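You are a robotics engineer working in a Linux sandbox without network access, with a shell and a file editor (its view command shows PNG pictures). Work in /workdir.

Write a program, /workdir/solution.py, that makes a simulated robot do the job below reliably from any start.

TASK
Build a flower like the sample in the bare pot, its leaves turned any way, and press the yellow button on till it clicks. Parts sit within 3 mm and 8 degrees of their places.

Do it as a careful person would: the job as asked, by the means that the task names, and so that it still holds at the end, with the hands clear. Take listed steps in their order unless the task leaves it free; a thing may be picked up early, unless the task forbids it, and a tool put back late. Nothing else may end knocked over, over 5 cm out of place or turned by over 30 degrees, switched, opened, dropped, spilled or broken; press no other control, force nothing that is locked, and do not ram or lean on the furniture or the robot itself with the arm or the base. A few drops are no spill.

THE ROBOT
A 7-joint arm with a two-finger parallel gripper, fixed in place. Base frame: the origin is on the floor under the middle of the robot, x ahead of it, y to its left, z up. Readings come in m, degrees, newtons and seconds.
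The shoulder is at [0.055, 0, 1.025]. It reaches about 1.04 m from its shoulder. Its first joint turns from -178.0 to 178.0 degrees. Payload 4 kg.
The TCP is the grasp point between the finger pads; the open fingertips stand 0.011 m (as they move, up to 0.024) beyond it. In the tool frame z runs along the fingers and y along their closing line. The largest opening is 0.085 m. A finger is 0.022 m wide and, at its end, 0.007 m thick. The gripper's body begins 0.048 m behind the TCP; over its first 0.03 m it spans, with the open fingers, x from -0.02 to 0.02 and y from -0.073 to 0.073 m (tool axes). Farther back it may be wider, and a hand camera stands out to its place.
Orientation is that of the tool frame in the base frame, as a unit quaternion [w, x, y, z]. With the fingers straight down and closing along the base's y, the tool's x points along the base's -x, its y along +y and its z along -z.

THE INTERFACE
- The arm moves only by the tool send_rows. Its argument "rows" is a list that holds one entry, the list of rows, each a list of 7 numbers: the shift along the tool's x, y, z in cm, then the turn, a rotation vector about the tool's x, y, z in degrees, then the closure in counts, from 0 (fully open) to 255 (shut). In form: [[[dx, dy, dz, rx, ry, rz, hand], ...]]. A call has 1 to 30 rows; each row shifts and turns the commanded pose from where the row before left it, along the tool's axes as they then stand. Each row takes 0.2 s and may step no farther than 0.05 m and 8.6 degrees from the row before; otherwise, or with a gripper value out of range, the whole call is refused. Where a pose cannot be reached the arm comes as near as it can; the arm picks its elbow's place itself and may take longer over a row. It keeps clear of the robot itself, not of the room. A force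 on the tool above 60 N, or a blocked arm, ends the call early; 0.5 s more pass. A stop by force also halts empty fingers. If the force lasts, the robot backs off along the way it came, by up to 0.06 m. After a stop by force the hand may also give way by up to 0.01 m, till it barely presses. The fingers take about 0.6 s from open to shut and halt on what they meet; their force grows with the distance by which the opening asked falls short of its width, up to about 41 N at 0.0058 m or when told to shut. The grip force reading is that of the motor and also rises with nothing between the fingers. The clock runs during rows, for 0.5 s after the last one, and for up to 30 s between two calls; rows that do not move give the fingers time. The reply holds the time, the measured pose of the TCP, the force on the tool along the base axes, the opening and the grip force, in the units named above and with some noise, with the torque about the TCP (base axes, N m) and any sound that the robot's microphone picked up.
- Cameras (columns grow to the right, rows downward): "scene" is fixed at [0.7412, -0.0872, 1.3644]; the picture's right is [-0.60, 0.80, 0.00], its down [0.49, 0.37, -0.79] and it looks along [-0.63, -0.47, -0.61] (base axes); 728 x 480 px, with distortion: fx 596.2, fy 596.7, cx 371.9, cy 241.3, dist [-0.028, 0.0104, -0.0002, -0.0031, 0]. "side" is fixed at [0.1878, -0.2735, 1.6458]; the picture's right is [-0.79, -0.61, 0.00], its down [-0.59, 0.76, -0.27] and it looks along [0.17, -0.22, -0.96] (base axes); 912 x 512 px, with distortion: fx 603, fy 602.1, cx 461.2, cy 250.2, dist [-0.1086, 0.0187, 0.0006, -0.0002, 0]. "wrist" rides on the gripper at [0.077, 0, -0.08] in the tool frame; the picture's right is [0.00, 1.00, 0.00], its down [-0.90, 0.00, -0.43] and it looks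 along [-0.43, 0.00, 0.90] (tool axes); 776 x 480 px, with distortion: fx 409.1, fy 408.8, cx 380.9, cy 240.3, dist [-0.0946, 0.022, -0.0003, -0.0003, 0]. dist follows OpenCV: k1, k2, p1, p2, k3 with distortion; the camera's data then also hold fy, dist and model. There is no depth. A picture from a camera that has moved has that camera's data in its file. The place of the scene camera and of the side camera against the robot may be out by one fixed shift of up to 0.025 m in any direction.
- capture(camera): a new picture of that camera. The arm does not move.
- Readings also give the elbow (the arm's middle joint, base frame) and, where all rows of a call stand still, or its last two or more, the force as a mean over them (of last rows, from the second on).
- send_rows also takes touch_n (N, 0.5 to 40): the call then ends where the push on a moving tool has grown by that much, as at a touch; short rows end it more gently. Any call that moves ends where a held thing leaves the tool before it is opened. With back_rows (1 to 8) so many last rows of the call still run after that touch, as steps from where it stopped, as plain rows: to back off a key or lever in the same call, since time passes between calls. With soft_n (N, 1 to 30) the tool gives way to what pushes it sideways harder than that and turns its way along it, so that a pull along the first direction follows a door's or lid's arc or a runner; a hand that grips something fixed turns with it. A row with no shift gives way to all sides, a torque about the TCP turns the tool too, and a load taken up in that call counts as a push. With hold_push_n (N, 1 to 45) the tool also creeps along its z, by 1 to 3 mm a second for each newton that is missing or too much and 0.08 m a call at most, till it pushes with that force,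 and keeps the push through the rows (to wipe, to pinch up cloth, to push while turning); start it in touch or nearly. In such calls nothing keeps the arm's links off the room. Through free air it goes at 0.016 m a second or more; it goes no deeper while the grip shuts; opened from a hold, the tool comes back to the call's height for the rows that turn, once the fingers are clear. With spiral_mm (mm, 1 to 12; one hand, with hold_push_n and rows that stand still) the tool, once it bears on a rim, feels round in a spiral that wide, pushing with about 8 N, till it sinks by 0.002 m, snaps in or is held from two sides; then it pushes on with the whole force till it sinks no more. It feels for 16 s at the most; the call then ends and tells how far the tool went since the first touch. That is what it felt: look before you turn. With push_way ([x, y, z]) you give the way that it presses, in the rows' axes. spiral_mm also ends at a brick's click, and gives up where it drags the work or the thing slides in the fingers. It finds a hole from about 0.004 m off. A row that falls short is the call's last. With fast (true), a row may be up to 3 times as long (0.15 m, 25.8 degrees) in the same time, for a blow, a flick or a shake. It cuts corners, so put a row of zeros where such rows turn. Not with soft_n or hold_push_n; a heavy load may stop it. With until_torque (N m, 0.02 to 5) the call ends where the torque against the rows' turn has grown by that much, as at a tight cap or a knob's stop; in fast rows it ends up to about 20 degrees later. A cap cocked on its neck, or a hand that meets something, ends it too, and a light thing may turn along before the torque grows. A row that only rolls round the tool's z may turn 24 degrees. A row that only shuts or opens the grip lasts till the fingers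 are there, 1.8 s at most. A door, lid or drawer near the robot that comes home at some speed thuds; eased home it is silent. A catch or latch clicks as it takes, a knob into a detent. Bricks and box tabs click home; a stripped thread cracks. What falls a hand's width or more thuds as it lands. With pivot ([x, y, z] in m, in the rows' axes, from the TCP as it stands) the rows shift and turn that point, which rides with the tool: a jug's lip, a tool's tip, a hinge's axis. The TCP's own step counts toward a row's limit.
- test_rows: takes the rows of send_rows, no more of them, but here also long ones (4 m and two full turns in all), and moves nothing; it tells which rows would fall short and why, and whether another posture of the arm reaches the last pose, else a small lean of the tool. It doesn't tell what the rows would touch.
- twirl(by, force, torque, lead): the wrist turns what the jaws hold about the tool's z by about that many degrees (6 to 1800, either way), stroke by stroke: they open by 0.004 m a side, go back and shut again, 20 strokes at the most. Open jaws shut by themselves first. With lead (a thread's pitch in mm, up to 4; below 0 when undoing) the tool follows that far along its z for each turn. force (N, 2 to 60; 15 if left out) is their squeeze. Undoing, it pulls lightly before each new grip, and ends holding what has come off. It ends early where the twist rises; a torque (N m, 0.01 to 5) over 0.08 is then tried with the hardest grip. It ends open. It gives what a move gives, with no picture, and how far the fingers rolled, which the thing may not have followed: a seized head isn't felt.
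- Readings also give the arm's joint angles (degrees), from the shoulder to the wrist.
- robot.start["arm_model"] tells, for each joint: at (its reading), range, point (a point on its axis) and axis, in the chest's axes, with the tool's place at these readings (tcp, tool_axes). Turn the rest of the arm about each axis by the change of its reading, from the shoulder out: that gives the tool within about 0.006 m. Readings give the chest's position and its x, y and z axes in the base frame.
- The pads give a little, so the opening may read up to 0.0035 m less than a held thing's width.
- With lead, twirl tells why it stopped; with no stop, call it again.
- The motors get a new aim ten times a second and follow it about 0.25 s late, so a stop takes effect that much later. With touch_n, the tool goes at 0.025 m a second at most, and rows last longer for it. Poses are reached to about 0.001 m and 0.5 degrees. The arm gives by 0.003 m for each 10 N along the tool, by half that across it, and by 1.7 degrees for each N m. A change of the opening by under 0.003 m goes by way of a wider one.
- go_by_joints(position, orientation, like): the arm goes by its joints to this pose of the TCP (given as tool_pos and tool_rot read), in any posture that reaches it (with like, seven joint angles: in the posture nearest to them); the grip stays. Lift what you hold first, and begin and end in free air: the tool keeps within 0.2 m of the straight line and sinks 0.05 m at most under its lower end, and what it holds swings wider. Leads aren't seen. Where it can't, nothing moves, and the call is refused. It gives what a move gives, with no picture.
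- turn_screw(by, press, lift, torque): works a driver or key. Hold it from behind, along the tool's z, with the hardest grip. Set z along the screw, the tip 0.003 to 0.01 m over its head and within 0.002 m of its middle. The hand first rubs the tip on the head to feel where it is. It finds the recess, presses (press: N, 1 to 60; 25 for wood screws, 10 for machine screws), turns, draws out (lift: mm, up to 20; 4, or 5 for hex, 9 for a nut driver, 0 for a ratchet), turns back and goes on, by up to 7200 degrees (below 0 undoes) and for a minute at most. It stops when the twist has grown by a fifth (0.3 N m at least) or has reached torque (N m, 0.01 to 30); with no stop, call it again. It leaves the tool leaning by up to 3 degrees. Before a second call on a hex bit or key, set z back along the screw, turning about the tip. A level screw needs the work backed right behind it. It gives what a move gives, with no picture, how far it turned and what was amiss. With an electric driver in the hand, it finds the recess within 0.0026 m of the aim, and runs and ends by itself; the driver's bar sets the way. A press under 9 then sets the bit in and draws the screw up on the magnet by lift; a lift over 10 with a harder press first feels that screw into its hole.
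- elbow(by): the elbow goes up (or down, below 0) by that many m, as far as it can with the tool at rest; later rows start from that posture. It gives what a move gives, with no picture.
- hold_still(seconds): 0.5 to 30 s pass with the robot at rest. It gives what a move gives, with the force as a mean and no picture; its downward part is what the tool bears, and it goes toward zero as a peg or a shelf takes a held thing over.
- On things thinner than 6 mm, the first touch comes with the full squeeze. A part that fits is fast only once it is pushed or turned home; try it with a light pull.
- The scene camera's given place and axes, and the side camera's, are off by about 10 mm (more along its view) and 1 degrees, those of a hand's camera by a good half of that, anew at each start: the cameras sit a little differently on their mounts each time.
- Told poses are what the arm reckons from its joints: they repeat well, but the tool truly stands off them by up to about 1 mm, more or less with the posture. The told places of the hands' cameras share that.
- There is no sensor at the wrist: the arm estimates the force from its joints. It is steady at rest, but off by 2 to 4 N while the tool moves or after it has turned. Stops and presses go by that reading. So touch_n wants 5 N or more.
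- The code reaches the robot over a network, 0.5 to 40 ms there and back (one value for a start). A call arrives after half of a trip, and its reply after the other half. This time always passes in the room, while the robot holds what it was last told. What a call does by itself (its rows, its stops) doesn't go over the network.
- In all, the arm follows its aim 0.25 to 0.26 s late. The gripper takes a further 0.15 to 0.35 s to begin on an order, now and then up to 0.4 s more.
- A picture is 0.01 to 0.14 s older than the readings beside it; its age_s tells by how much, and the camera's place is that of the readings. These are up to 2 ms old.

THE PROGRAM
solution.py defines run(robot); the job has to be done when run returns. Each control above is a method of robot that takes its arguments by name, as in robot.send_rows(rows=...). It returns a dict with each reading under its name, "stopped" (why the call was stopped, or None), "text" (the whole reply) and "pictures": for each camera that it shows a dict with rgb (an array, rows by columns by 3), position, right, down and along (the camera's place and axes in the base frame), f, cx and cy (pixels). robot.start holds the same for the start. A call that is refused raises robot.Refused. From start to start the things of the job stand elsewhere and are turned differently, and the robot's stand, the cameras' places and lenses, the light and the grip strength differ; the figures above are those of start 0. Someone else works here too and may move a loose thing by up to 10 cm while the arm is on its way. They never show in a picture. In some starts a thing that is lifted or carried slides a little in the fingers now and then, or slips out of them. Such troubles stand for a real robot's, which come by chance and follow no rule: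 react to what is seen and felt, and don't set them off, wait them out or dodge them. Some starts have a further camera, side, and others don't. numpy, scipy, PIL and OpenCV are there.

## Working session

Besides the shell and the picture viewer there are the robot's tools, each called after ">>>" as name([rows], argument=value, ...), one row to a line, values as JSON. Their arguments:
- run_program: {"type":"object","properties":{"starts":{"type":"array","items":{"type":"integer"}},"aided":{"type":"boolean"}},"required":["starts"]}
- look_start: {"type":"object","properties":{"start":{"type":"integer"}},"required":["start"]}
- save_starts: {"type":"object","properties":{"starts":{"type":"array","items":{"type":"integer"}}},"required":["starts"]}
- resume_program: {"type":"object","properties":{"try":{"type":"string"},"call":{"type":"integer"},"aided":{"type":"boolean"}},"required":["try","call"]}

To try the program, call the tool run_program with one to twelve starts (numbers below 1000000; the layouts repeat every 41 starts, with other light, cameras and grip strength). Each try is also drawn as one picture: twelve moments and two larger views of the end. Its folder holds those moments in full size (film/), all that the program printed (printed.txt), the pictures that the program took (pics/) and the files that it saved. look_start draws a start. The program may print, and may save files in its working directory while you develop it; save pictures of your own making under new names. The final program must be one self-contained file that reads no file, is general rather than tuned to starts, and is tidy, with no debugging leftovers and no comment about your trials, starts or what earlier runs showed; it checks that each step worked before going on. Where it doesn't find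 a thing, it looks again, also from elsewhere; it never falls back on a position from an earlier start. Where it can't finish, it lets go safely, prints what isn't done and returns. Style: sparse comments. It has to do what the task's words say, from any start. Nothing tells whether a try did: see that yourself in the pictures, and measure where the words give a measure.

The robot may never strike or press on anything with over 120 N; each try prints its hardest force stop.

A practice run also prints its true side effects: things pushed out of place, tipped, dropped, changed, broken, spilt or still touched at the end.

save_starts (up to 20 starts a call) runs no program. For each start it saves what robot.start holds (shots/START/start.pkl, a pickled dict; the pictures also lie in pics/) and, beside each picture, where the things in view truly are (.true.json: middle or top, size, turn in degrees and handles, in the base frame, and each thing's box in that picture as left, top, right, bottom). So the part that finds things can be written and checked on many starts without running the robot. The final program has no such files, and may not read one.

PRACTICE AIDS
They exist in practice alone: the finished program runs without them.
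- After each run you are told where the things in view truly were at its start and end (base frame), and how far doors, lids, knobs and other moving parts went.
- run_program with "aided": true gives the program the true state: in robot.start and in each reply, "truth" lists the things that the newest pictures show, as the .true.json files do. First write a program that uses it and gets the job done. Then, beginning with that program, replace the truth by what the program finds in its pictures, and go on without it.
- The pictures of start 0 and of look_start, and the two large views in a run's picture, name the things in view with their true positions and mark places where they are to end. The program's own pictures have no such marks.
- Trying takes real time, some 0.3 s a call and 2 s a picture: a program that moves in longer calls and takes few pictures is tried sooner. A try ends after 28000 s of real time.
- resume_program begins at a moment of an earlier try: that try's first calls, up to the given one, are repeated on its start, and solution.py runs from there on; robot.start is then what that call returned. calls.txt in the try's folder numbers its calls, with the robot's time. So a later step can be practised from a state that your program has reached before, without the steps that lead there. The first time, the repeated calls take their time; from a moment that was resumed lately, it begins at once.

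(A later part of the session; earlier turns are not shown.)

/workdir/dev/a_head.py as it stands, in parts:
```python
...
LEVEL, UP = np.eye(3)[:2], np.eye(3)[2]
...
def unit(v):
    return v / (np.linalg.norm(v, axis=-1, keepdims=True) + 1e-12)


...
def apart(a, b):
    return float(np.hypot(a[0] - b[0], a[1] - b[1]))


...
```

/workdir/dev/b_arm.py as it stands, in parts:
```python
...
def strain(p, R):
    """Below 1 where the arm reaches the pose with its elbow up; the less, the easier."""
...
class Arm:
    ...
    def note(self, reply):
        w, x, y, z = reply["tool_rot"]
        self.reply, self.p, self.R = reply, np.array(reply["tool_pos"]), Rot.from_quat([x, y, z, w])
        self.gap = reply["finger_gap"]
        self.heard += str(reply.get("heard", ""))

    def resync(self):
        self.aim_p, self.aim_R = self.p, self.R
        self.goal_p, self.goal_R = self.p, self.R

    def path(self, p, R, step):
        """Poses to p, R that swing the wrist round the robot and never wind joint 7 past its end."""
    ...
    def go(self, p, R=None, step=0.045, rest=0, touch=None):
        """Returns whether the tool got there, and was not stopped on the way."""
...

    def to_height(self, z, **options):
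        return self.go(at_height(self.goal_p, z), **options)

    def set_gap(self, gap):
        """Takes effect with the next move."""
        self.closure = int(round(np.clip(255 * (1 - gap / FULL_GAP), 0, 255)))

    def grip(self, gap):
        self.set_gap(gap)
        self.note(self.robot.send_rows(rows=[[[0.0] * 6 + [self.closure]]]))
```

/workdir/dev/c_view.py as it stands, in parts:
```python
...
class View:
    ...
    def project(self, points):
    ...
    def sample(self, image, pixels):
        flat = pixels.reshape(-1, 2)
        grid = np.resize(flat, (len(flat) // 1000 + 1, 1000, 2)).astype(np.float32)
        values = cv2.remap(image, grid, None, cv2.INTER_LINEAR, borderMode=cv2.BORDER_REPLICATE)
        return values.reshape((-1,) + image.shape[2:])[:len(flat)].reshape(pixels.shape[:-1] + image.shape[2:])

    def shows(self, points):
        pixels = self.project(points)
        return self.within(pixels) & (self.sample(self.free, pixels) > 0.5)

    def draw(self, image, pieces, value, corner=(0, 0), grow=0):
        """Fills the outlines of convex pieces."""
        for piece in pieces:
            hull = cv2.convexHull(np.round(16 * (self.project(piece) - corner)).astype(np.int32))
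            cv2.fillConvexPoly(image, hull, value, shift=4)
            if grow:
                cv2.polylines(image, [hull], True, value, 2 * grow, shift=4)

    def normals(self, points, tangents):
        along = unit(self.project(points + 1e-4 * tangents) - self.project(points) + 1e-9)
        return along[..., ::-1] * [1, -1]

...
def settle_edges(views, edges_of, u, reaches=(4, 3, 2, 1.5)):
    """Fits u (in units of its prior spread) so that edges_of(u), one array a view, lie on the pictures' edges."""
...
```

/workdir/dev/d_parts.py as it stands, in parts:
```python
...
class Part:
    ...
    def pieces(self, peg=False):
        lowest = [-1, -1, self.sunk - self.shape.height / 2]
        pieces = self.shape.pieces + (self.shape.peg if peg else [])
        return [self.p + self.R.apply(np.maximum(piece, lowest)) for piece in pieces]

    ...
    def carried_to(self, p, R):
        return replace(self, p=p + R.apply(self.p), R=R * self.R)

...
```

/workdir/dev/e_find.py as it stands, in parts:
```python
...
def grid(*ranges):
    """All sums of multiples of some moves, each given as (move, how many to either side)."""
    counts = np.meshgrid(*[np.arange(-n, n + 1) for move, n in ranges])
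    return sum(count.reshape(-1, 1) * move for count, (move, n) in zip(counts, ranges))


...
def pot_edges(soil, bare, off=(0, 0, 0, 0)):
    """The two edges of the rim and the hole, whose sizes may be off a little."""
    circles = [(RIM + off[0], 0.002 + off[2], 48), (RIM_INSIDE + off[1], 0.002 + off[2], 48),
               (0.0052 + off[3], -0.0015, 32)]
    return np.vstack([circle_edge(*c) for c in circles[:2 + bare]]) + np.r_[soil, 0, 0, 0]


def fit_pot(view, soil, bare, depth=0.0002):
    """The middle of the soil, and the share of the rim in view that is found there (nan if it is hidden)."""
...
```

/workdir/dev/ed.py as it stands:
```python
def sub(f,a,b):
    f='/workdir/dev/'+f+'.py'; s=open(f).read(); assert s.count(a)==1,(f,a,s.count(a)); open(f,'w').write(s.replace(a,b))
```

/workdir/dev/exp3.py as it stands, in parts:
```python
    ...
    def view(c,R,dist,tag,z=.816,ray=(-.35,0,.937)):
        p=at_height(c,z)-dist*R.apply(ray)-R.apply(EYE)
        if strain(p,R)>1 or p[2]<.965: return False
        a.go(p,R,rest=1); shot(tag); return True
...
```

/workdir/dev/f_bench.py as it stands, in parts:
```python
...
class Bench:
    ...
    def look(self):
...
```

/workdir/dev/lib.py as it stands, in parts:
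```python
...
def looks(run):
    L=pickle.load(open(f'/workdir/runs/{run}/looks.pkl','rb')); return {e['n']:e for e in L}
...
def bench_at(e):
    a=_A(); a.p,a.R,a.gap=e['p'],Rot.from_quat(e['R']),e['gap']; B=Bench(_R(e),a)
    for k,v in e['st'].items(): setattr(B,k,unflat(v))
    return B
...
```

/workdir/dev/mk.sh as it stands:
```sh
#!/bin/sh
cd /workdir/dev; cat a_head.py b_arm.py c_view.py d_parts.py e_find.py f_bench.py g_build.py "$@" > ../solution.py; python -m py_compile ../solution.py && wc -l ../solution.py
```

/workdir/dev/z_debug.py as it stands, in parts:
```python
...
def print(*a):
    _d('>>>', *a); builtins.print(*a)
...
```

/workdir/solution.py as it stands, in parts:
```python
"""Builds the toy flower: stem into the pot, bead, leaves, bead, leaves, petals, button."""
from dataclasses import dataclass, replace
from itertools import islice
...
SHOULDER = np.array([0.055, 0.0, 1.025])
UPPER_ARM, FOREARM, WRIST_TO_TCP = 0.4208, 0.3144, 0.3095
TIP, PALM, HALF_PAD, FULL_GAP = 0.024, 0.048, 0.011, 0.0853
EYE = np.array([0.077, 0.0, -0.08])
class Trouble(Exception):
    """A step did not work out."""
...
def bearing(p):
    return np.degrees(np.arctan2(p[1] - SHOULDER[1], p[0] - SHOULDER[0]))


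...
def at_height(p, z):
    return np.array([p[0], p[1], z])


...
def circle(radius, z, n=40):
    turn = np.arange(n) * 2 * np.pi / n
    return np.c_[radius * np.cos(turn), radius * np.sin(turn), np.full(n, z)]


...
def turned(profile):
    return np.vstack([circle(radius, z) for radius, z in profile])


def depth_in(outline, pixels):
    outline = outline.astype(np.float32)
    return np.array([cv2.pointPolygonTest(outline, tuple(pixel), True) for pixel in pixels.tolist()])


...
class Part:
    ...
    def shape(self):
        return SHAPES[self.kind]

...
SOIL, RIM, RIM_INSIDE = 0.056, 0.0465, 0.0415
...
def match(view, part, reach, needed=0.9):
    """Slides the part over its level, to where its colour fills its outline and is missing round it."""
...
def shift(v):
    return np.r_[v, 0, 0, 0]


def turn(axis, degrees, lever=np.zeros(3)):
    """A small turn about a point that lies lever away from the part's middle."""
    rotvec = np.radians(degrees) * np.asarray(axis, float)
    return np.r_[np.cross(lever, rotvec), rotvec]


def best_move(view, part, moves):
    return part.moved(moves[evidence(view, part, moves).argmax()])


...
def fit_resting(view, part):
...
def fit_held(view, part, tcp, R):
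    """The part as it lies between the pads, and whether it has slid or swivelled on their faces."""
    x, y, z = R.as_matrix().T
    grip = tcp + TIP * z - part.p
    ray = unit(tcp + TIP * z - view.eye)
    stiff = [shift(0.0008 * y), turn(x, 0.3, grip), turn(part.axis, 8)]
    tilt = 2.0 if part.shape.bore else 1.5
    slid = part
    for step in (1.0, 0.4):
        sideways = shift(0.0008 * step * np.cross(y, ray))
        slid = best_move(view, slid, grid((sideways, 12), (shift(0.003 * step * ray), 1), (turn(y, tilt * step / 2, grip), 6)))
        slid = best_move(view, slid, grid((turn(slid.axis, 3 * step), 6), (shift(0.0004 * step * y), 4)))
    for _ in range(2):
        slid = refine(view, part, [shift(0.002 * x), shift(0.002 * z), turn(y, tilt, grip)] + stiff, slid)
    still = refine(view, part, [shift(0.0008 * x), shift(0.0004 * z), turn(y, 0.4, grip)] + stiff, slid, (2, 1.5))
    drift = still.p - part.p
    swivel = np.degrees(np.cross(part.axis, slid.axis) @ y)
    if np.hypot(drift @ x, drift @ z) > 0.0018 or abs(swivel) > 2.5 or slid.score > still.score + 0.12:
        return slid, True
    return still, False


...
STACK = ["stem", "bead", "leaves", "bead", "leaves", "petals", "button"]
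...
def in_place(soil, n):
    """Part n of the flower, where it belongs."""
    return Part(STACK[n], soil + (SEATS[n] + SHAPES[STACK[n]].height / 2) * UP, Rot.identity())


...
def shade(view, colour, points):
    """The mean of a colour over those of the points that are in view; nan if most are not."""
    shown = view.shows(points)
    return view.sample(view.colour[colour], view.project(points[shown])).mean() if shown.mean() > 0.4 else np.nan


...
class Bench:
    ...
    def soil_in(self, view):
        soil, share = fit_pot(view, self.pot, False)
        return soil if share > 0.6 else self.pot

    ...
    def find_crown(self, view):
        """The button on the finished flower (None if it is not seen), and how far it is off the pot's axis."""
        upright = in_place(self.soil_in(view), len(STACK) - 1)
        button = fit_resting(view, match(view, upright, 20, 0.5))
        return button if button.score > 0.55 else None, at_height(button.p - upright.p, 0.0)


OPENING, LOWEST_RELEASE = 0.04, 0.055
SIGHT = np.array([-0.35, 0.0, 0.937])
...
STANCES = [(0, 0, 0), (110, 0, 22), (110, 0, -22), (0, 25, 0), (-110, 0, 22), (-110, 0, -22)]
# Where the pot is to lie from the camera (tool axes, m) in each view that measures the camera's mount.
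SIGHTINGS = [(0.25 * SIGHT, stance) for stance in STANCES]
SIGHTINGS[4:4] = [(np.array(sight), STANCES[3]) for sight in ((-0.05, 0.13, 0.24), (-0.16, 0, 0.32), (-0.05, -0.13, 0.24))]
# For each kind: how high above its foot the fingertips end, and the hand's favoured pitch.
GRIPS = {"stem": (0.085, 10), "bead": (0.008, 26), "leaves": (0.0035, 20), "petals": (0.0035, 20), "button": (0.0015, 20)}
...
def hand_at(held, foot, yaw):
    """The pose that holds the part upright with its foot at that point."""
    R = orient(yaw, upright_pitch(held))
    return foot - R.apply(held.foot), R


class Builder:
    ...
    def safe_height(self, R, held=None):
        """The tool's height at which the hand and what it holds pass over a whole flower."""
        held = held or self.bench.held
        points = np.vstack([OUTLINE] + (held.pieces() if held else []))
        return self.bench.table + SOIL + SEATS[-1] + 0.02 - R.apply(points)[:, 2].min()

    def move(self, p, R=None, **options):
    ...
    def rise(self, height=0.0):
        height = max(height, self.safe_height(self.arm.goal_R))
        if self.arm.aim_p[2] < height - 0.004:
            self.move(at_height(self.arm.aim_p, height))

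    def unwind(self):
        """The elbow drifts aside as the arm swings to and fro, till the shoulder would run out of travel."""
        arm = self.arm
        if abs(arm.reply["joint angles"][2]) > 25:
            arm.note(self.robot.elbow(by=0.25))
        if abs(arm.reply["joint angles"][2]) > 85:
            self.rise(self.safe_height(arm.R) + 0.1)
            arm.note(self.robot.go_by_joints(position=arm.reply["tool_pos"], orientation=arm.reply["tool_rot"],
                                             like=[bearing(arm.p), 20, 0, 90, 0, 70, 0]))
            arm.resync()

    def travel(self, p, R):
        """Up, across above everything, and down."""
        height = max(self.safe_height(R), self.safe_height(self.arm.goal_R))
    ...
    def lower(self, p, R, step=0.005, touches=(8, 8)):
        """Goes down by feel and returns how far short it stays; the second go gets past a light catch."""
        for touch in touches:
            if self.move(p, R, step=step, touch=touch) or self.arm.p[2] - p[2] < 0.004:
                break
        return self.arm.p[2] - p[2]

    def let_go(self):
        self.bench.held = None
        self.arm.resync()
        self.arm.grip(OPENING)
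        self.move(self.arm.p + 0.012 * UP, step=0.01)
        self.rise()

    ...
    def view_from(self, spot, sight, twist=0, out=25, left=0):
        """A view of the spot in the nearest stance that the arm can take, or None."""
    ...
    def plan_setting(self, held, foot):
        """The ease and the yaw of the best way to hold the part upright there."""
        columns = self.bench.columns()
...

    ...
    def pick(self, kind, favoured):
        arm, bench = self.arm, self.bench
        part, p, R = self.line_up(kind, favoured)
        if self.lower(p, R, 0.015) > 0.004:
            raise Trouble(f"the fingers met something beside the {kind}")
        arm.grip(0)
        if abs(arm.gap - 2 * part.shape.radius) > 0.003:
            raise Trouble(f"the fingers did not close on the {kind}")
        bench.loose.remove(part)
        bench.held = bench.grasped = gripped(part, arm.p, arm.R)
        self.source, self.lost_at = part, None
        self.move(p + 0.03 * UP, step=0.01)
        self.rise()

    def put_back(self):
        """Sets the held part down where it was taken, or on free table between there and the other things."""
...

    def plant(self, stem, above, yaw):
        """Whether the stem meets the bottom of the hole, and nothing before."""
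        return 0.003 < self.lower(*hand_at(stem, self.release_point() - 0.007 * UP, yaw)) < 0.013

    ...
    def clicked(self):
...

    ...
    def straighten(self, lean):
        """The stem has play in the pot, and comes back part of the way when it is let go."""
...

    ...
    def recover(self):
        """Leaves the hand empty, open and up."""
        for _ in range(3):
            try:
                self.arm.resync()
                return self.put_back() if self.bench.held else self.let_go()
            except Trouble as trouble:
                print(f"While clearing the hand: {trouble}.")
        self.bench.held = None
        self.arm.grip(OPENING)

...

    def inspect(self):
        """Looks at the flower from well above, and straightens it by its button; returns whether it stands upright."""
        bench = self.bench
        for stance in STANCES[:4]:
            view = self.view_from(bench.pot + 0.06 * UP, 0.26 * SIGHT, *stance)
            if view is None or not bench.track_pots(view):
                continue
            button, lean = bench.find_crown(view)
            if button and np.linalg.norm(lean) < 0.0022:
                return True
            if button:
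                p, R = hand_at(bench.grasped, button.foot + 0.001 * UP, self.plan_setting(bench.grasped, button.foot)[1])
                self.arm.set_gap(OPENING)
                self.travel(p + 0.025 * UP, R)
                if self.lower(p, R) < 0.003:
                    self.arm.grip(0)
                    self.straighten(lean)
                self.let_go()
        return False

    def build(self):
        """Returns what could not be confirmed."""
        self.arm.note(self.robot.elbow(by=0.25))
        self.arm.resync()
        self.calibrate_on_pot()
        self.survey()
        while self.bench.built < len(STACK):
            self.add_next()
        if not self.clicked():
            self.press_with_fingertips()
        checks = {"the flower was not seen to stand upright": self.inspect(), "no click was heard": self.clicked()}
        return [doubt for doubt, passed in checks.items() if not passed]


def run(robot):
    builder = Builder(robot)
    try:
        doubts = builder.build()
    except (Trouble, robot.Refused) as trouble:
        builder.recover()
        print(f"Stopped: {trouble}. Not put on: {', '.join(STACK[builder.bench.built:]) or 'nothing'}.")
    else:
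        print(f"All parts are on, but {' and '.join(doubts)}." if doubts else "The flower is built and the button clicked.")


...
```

View /workdir/view/a.png

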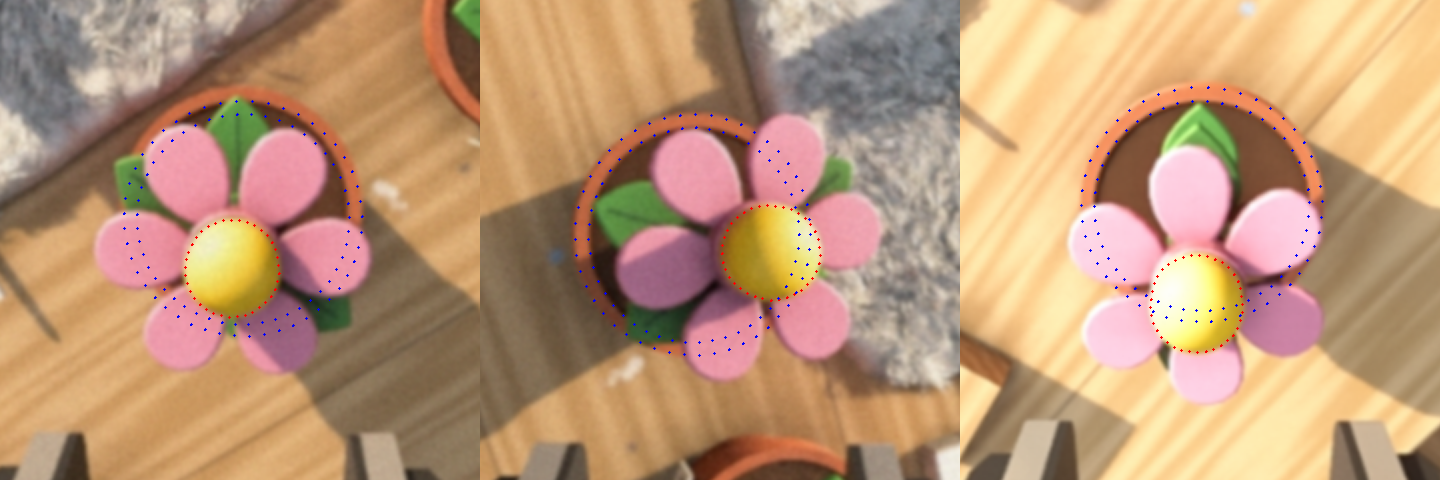

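```bash
cd /workdir; grep "mouth" runs/027_start16/dbg.txt | sed -n 4p; cat > /tmp/a.py <<'E'
exec(open('/workdir/dev/lib.py').read())
def fit2(view, soil, bare, depth=0.0002, w=1.0):
    edges = pot_edges(soil, bare)
    painted = cv2.dilate(view.colour["green"] + view.colour["pink"], np.ones((7, 7)))
    edges = edges[view.shows(edges[:, :3]) & (view.sample(painted, view.project(edges[:, :3])) < 0.6)]
    if len(edges) < 30:
        return soil, np.nan
    ray = unit(soil - view.eye)
    shifts = grid((0.4 * depth * ray, 6 * (depth > 0.001)), *[(0.001 * axis, 4) for axis in LEVEL])
    contrast = view.contrast(view.project(edges[:, :3] + shifts[:, None]), view.normals(edges[:, :3], edges[:, 3:6]), 2)
    outward = np.cross(edges[:, 3:6], UP)
    clay, earth = (view.sample(view.rgb, view.project(soil + 0.002 * UP + r * outward + shifts[:, None]))[..., 0] for r in (0.044, 0.039))
    merit = contrast + w * (clay - earth) / (clay + earth + 25)
    spread = np.array([0.004, 0.004, depth])
    u, weights = settle_edges([view], lambda u: [edges + np.r_[u * spread, 0, 0, 0]],
                              shifts[merit.mean(1).argmax()] / spread, (5, 4, 3, 2, 1.5))
    return soil + u * spread, float(weights.mean())
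rows=[]; rng=np.random.default_rng(0)
for r in sorted(glob.glob('/workdir/runs/02[27]_*')):
    L=looks(os.path.basename(r))
    for n,e in L.items():
        if e['by'] in('aim','is_on','hover') and e['st']['built']>1 or e['st']['built']==7:
            B=bench_at(e); h=B.held; B.held=None; v=B.look()
            if h: v.draw(v.free,h.carried_to(B.arm.p,B.arm.R).pieces(),0,grow=3)
            t=[t['centre'] for t in e['truth'] if t['name']=='flower pot']
            if not t or apart(t[0],B.hole)>.003: continue
            F=[fit_pot(v,B.hole,False),fit2(v,B.hole,False)]
            rows.append([1e3*apart(f[0],B.hole) for f in F]+[f[1] for f in F])
            if max(rows[-1][:2])>2 and np.nanmax(rows[-1][2:])>.55: print(os.path.basename(r),n,e['by'],B.built,np.round(rows[-1],2))
rows=np.array(rows); print(len(rows),[((rows[:,k]>2)&(rows[:,k+2]>.55)).sum() for k in (0,1)],[(rows[:,k+2]<.42).sum() for k in (0,1)],np.nanmean(rows,0))
E
python /tmp/a.py
```

```text
  [114] mouth ([5.0, -0.2, 99.9], 'err [-0.3, 0.4, -0.5] tilt 0')
022_start33 181 is_on 6 [5.13 0.25 0.36 0.74]
027_start16 192 is_on 6 [4.9  0.47 0.54 0.7 ]
027_start26 191 view_from 7 [4.84 0.48 0.65 0.88]
027_start3 184 is_on 6 [5.08 0.85 0.43 0.76]
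316 [np.int64(1), np.int64(0)] [np.int64(3), np.int64(2)] [0.33352324 0.25213391 0.8121527  0.81738796]
```

```bash
cd /workdir; cat > /tmp/e.py <<'E'
exec(open('/workdir/dev/ed.py').read())
sub('e_find','''    contrast = view.contrast(view.project(edges[:, :3] + shifts[:, None]), view.normals(edges[:, :3], edges[:, 3:6]), 2)
    spread = np.array([0.004, 0.004, depth])
    u, weights = settle_edges([view], lambda u: [edges + np.r_[u * spread, 0, 0, 0]],
                              shifts[contrast.mean(1).argmax()] / spread, (5, 4, 3, 2, 1.5))
''','''    normals, outward = view.normals(edges[:, :3], edges[:, 3:6]), np.cross(edges[:, 3:6], UP)
    contrast = view.contrast(view.project(edges[:, :3] + shifts[:, None]), normals, 2)
    # The rim is lighter than the soil, which tells its inner edge from its outer one.
    clay, earth = (view.sample(view.rgb, view.project(soil + 0.002 * UP + r * outward + shifts[:, None]))[..., 0]
                   for r in (RIM_INSIDE + 0.0025, RIM_INSIDE - 0.0025))
    first = shifts[(contrast + (clay - earth) / (clay + earth + 25)).mean(1).argmax()]
    spread = np.array([0.004, 0.004, depth])
    u, weights = settle_edges([view], lambda u: [edges + shift(u * spread)], first / spread, (5, 4, 3, 2, 1.5))
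''')
sub('f_bench','''        upright = in_place(self.soil_in(view), len(STACK) - 1)
        button = fit_resting(view, match(view, upright, 20, 0.5))
        return button if button.score > 0.55 else None, at_height(button.p - upright.p, 0.0)
''','''        button = fit_resting(view, match(view, in_place(self.pot, len(STACK) - 1), 20, 0.5))
        leans = [at_height(button.p - soil, 0.0) for soil in (self.hole, self.soil_in(view))]
        return button if button.score > 0.55 else None, min(leans, key=np.linalg.norm)
''')
E
python /tmp/e.py; dev/mk.sh; awk 'length>120{print FILENAME":"FNR": "length": "$0}' dev/[a-g]_*.py; python - <<'E'
import ast,re,collections
s=open('/workdir/solution.py').read(); t=ast.parse(s)
words=collections.Counter(re.findall(r'[A-Za-z_]\w*',s))
names=set()
for n in ast.walk(t):
    if isinstance(n,(ast.FunctionDef,ast.ClassDef)): names.add(n.name)
    if isinstance(n,ast.Name) and isinstance(n.ctx,ast.Store): names.add(n.id)
    if isinstance(n,ast.Attribute) and isinstance(n.ctx,ast.Store): names.add(n.attr)
print('once:',[n for n in names if words[n]<2])
for f in ast.walk(t):
    if isinstance(f,ast.FunctionDef):
        loads={n.id for n in ast.walk(f) if isinstance(n,ast.Name) and isinstance(n.ctx,ast.Load)}
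        un={n.id for n in ast.walk(f) if isinstance(n,ast.Name) and isinstance(n.ctx,ast.Store)}|{a.arg for a in f.args.args}
        un-=loads|{'_','self'}
        if un: print(f.name,un)
print(re.findall(r'\n\n\n\n+.*',s), words['to_height'])
E
```

```text
1387 ../solution.py
dev/d_parts.py:98: 125:         return [(*piece[:, :2].mean(0), np.linalg.norm(piece[:, :2] - piece[:, :2].mean(0), axis=1).max(), piece[:, 2].max())
dev/e_find.py:190: 127:         slid = best_move(view, slid, grid((sideways, 12), (shift(0.003 * step * ray), 1), (turn(y, tilt * step / 2, grip), 6)))
dev/f_bench.py:41: 122:     body = part.p + part.R.apply(np.vstack([circle(0.7 * part.shape.radius, z * part.shape.height) for z in (-0.2, 0.2)]))
dev/g_build.py:9: 123: SIGHTINGS[4:4] = [(np.array(sight), STANCES[3]) for sight in ((-0.05, 0.13, 0.24), (-0.16, 0, 0.32), (-0.05, -0.13, 0.24))]
dev/g_build.py:11: 122: GRIPS = {"stem": (0.085, 10), "bead": (0.008, 26), "leaves": (0.0035, 20), "petals": (0.0035, 20), "button": (0.0015, 20)}
dev/g_build.py:141: 126:                     view = self.view_from(spot, 0.4 * SIGHT, twist, *lean[:2]) if 0.22 < apart(spot, SHOULDER) < 1.0 else None
dev/g_build.py:420: 125:         self.move(self.arm.goal_p - lean - min(0.4 * np.linalg.norm(lean), 0.001) * unit(lean), step=0.001, rest=2, touch=10)
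dev/g_build.py:488: 121:                 p, R = hand_at(bench.grasped, button.foot + 0.001 * UP, self.plan_setting(bench.grasped, button.foot)[1])
dev/g_build.py:519: 124:         print(f"All parts are on, but {' and '.join(doubts)}." if doubts else "The flower is built and the button clicked.")
once: ['PALM', 'to_height']
plant {'above'}
['\n\n\n\ndef ramp(x, low, high):'] 1
```

```bash
cd /workdir; cat > /tmp/e.py <<'E'
exec(open('/workdir/dev/ed.py').read())
sub('a_head','TIP, PALM, HALF_PAD, FULL_GAP = 0.024, 0.048, 0.011, 0.0853','TIP, HALF_PAD, FULL_GAP = 0.024, 0.011, 0.0853')
sub('b_arm','''    def to_height(self, z, **options):
        return self.go(at_height(self.goal_p, z), **options)

''','')
s=open('/workdir/dev/b_arm.py').read().rstrip('\n')+'\n'; open('/workdir/dev/b_arm.py','w').write(s)
sub('d_parts','''        return [(*piece[:, :2].mean(0), np.linalg.norm(piece[:, :2] - piece[:, :2].mean(0), axis=1).max(), piece[:, 2].max())
                for piece in self.pieces(peg=True)]
''','''        return [column_round(piece) for piece in self.pieces(peg=True)]
''')
sub('d_parts','''def depth_in(''','''def column_round(piece):
    middle = piece[:, :2].mean(0)
    return (*middle, np.linalg.norm(piece[:, :2] - middle, axis=1).max(), piece[:, 2].max())


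def depth_in(''')
sub('e_find','''        sideways = shift(0.0008 * step * np.cross(y, ray))
        slid = best_move(view, slid, grid((sideways, 12), (shift(0.003 * step * ray), 1), (turn(y, tilt * step / 2, grip), 6)))
''','''        sideways, away = shift(0.0008 * step * np.cross(y, ray)), shift(0.003 * step * ray)
        slid = best_move(view, slid, grid((sideways, 12), (away, 1), (turn(y, tilt * step / 2, grip), 6)))
''')
sub('f_bench','''    body = part.p + part.R.apply(np.vstack([circle(0.7 * part.shape.radius, z * part.shape.height) for z in (-0.2, 0.2)]))
    return shade(view, part.shape.colour, body) < 0.25
''','''    body = turned([(0.7 * part.shape.radius, z * part.shape.height) for z in (-0.2, 0.2)])
    return shade(view, part.shape.colour, part.p + part.R.apply(body)) < 0.25
''')
sub('g_build','''SIGHTINGS = [(0.25 * SIGHT, stance) for stance in STANCES]
SIGHTINGS[4:4] = [(np.array(sight), STANCES[3]) for sight in ((-0.05, 0.13, 0.24), (-0.16, 0, 0.32), (-0.05, -0.13, 0.24))]
''','''SIGHTINGS = ([(0.25 * SIGHT, stance) for stance in STANCES[:4]]
             + [(sight, STANCES[3]) for sight in np.array([(-0.05, 0.13, 0.24), (-0.16, 0, 0.32), (-0.05, -0.13, 0.24)])]
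             + [(0.25 * SIGHT, stance) for stance in STANCES[4:]])
'''.replace("             + [(sight, STANCES[3]) for sight in np.array([(-0.05, 0.13, 0.24), (-0.16, 0, 0.32), (-0.05, -0.13, 0.24)])]\n","             + [(np.array(p), STANCES[3]) for p in ((-0.05, 0.13, 0.24), (-0.16, 0, 0.32), (-0.05, -0.13, 0.24))]\n"))
sub('g_build','''"leaves": (0.0035, 20), "petals": (0.0035, 20), "button": (0.0015, 20)}''','''"leaves": (0.0035, 20), "petals": (0.0035, 20),
         "button": (0.0015, 20)}''')
sub('g_build','''                    view = self.view_from(spot, 0.4 * SIGHT, twist, *lean[:2]) if 0.22 < apart(spot, SHOULDER) < 1.0 else None
                    if view:
''','''                    view = 0.22 < apart(spot, SHOULDER) < 1.0 and self.view_from(spot, 0.4 * SIGHT, twist, *lean[:2])
                    if view:
''')
sub('g_build','''        self.move(self.arm.goal_p - lean - min(0.4 * np.linalg.norm(lean), 0.001) * unit(lean), step=0.001, rest=2, touch=10)
''','''        beyond = min(0.4 * np.linalg.norm(lean), 0.001) * unit(lean)
        self.move(self.arm.goal_p - lean - beyond, step=0.001, rest=2, touch=10)
''')
sub('g_build','''        if abs(arm.reply["joint angles"][2]) > 25:
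            arm.note(self.robot.elbow(by=0.25))
        if abs(arm.reply["joint angles"][2]) > 85:
            self.rise(self.safe_height(arm.R) + 0.1)
            arm.note(self.robot.go_by_joints(position=arm.reply["tool_pos"], orientation=arm.reply["tool_rot"],
                                             like=[bearing(arm.p), 20, 0, 90, 0, 70, 0]))
            arm.resync()
''','''        if abs(arm.reply["joint angles"][2]) > 25:
            arm.note(self.robot.elbow(by=0.25))
        high = at_height(arm.aim_p, max(arm.aim_p[2], self.safe_height(arm.R) + 0.1))
        if abs(arm.reply["joint angles"][2]) > 85 and strain(high, arm.R) < 1:
            self.move(high)
            with suppress(self.robot.Refused):
                arm.note(self.robot.go_by_joints(position=arm.reply["tool_pos"], orientation=arm.reply["tool_rot"],
                                                 like=[bearing(arm.p), 20, 0, 90, 0, 70, 0]))
            arm.resync()
''')
sub('a_head','from dataclasses','from contextlib import suppress\nfrom dataclasses')
sub('g_build','''                return self.put_back() if self.bench.held else self.let_go()
            except Trouble as trouble:''','''                return self.put_back() if self.bench.held and not self.clicked() else self.let_go()
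            except (Trouble, self.robot.Refused) as trouble:''')
sub('g_build','''    def inspect(self):
        """Looks at the flower from well above, and straightens it by its button; returns whether it stands upright."""
''','''    def set_upright(self, button, lean):
        grasped = self.bench.grasped
        p, R = hand_at(grasped, button.foot + 0.001 * UP, self.plan_setting(grasped, button.foot)[1])
        self.arm.set_gap(OPENING)
        self.travel(p + 0.025 * UP, R)
        if self.lower(p, R) < 0.003 and self.arm.close_on(button):
            self.straighten(lean)
        self.let_go()

    def inspect(self):
        """Looks at the flower from well above and mends a lean; returns whether it is seen to stand upright."""
''')
sub('g_build','''                p, R = hand_at(bench.grasped, button.foot + 0.001 * UP, self.plan_setting(bench.grasped, button.foot)[1])
                self.arm.set_gap(OPENING)
                self.travel(p + 0.025 * UP, R)
                if self.lower(p, R) < 0.003:
                    self.arm.grip(0)
                    self.straighten(lean)
                self.let_go()
''','''                self.set_upright(button, lean)
''')
sub('g_build','''        arm.grip(0)
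        if abs(arm.gap - 2 * part.shape.radius) > 0.003:
''','''        if not arm.close_on(part):
''')
open('/workdir/dev/b_arm.py','a').write('''
    def close_on(self, part):
        self.grip(0)
        return abs(self.gap - 2 * part.shape.radius) < 0.003
''')
sub('g_build','''        checks = {"the flower was not seen to stand upright": self.inspect(), "no click was heard": self.clicked()}
        return [doubt for doubt, passed in checks.items() if not passed]
''','''        if not self.inspect():
            raise Trouble("the flower was not seen to stand upright")
        if not self.clicked():
            raise Trouble("the button was pressed, but no click was heard")
''')
sub('g_build','''        """Returns what could not be confirmed."""
''','')
sub('g_build','''        doubts = builder.build()
''','''        builder.build()
''')
sub('g_build','''        print(f"All parts are on, but {' and '.join(doubts)}." if doubts else "The flower is built and the button clicked.")''','''        print("The flower is built and the button clicked.")''')
sub('g_build','''    def plant(self, stem, above, yaw):''','''    def plant(self, stem, _above, yaw):''')
E
python /tmp/e.py; dev/mk.sh; awk 'length>120{print FILENAME":"FNR": "length": "$0}' solution.py; grep -n "#" solution.py; sed -n '/def snap_on/,$p' solution.py
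```

```text
1400 ../solution.py
13:# The arm and the hand (m).
154:        # In free air the readings slowly pull the reckoned command back to the truth.
654:    # The rim is lighter than the soil, which tells its inner edge from its outer one.
762:        # A held part shows right up to the pads, but the stem is too dark there to judge its width.
844:        # A partly hidden rim tells less than the bare hole did, so only a clear change is believed.
878:# Ways to look at a spot: the hand's twist, and its lean outward and to the left (degrees).
880:# Where the pot is to lie from the camera (tool axes, m) in each view that measures the camera's mount.
884:# For each kind: how high above its foot the fingertips end, and the hand's favoured pitch.
    def snap_on(self, button, above, yaw):
        """Presses the button home, and by it sets the stem upright; returns whether it went on."""
        arm, bench = self.arm, self.bench
        foot = at_height(above, self.release_point()[2] - 0.002)
        p, R = hand_at(button, foot, yaw)
        if self.lower(p, R) < 0.007:
            self.press(p - 0.008 * UP, R)
        if not self.clicked():
            bench.look()
            return bench.held.carried_to(arm.p, arm.R).foot[2] - foot[2] < 0.0045
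        self.move(at_height(arm.goal_p, arm.p[2]), touch=10)
        self.straighten(at_height(foot - bench.pot, 0.0))
        return True

    def straighten(self, lean):
        """The stem has play in the pot, and comes back part of the way when it is let go."""
        beyond = min(0.4 * np.linalg.norm(lean), 0.001) * unit(lean)
        self.move(self.arm.goal_p - lean - beyond, step=0.001, rest=2, touch=10)

    def press_with_fingertips(self):
        arm, bench = self.arm, self.bench
        button = Part("button", np.array([0, 0, TIP + SHAPES["button"].height / 2]), Rot.from_euler("x", 180, True))
        foot = bench.pot + SEATS[-2] * UP
        p, R = hand_at(button, foot, self.plan_setting(button, foot)[1])
        arm.set_gap(0)
        self.travel(p + 0.015 * UP, R)
        self.press(p - 0.01 * UP, R)
        self.move(p + 0.02 * UP, step=0.01)
        self.rise()

    def is_on(self, felt):
        """Whether the next part sits on the flower; in doubt, what was felt counts unless a spare one lies about."""
        bench, kind, best = self.bench, STACK[self.bench.built], 0.0
        for stance in [None] * felt + STANCES[:3]:
            view = self.view_from(bench.pot + 0.04 * UP, 0.24 * SIGHT, *stance) if stance else bench.look()
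            if view:
                bench.take_stock(view)
                best = max(best, bench.score_next(view))
                if best > (0.7 if kind == "leaves" else 0.62):
                    return True
        return felt and len(self.candidates(kind)) < STACK[bench.built:].count(kind)

    def recover(self):
        """Leaves the hand empty, open and up."""
        for _ in range(3):
            try:
                self.arm.resync()
                return self.put_back() if self.bench.held and not self.clicked() else self.let_go()
            except (Trouble, self.robot.Refused) as trouble:
                print(f"While clearing the hand: {trouble}.")
        self.bench.held = None
        self.arm.grip(OPENING)

    def add_next(self):
        kind, self.poor_sights = STACK[self.bench.built], []
        for change in (0, 0, -10, 10, -20, 0, 10, -10):
            self.offered = felt = False
            try:
                self.pick(kind, GRIPS[kind][1] + change)
                self.put_on()
                felt = True
            except Lost:
                raise
            except Trouble as trouble:
                print(f"Trying again: {trouble}.")
                self.recover()
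            if self.offered:
                if self.is_on(felt):
                    self.bench.built += 1
                    return
                print(f"Trying again: the {kind} did not stay on.")
                self.bench.tumbled.add(kind)
        raise Trouble(f"the {kind} could not be put on")

    def set_upright(self, button, lean):
        grasped = self.bench.grasped
        p, R = hand_at(grasped, button.foot + 0.001 * UP, self.plan_setting(grasped, button.foot)[1])
        self.arm.set_gap(OPENING)
        self.travel(p + 0.025 * UP, R)
        if self.lower(p, R) < 0.003 and self.arm.close_on(button):
            self.straighten(lean)
        self.let_go()

    def inspect(self):
        """Looks at the flower from well above and mends a lean; returns whether it is seen to stand upright."""
        bench = self.bench
        for stance in STANCES[:4]:
            view = self.view_from(bench.pot + 0.06 * UP, 0.26 * SIGHT, *stance)
            if view is None or not bench.track_pots(view):
                continue
            button, lean = bench.find_crown(view)
            if button and np.linalg.norm(lean) < 0.0022:
                return True
            if button:
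                self.set_upright(button, lean)
        return False

    def build(self):
        self.arm.note(self.robot.elbow(by=0.25))
        self.arm.resync()
        self.calibrate_on_pot()
        self.survey()
        while self.bench.built < len(STACK):
            self.add_next()
        if not self.clicked():
            self.press_with_fingertips()
        if not self.inspect():
            raise Trouble("the flower was not seen to stand upright")
        if not self.clicked():
            raise Trouble("the button was pressed, but no click was heard")


def run(robot):
    builder = Builder(robot)
    try:
        builder.build()
    except (Trouble, robot.Refused) as trouble:
        builder.recover()
        print(f"Stopped: {trouble}. Not put on: {', '.join(STACK[builder.bench.built:]) or 'nothing'}.")
    else:
        print("The flower is built and the button clicked.")
```

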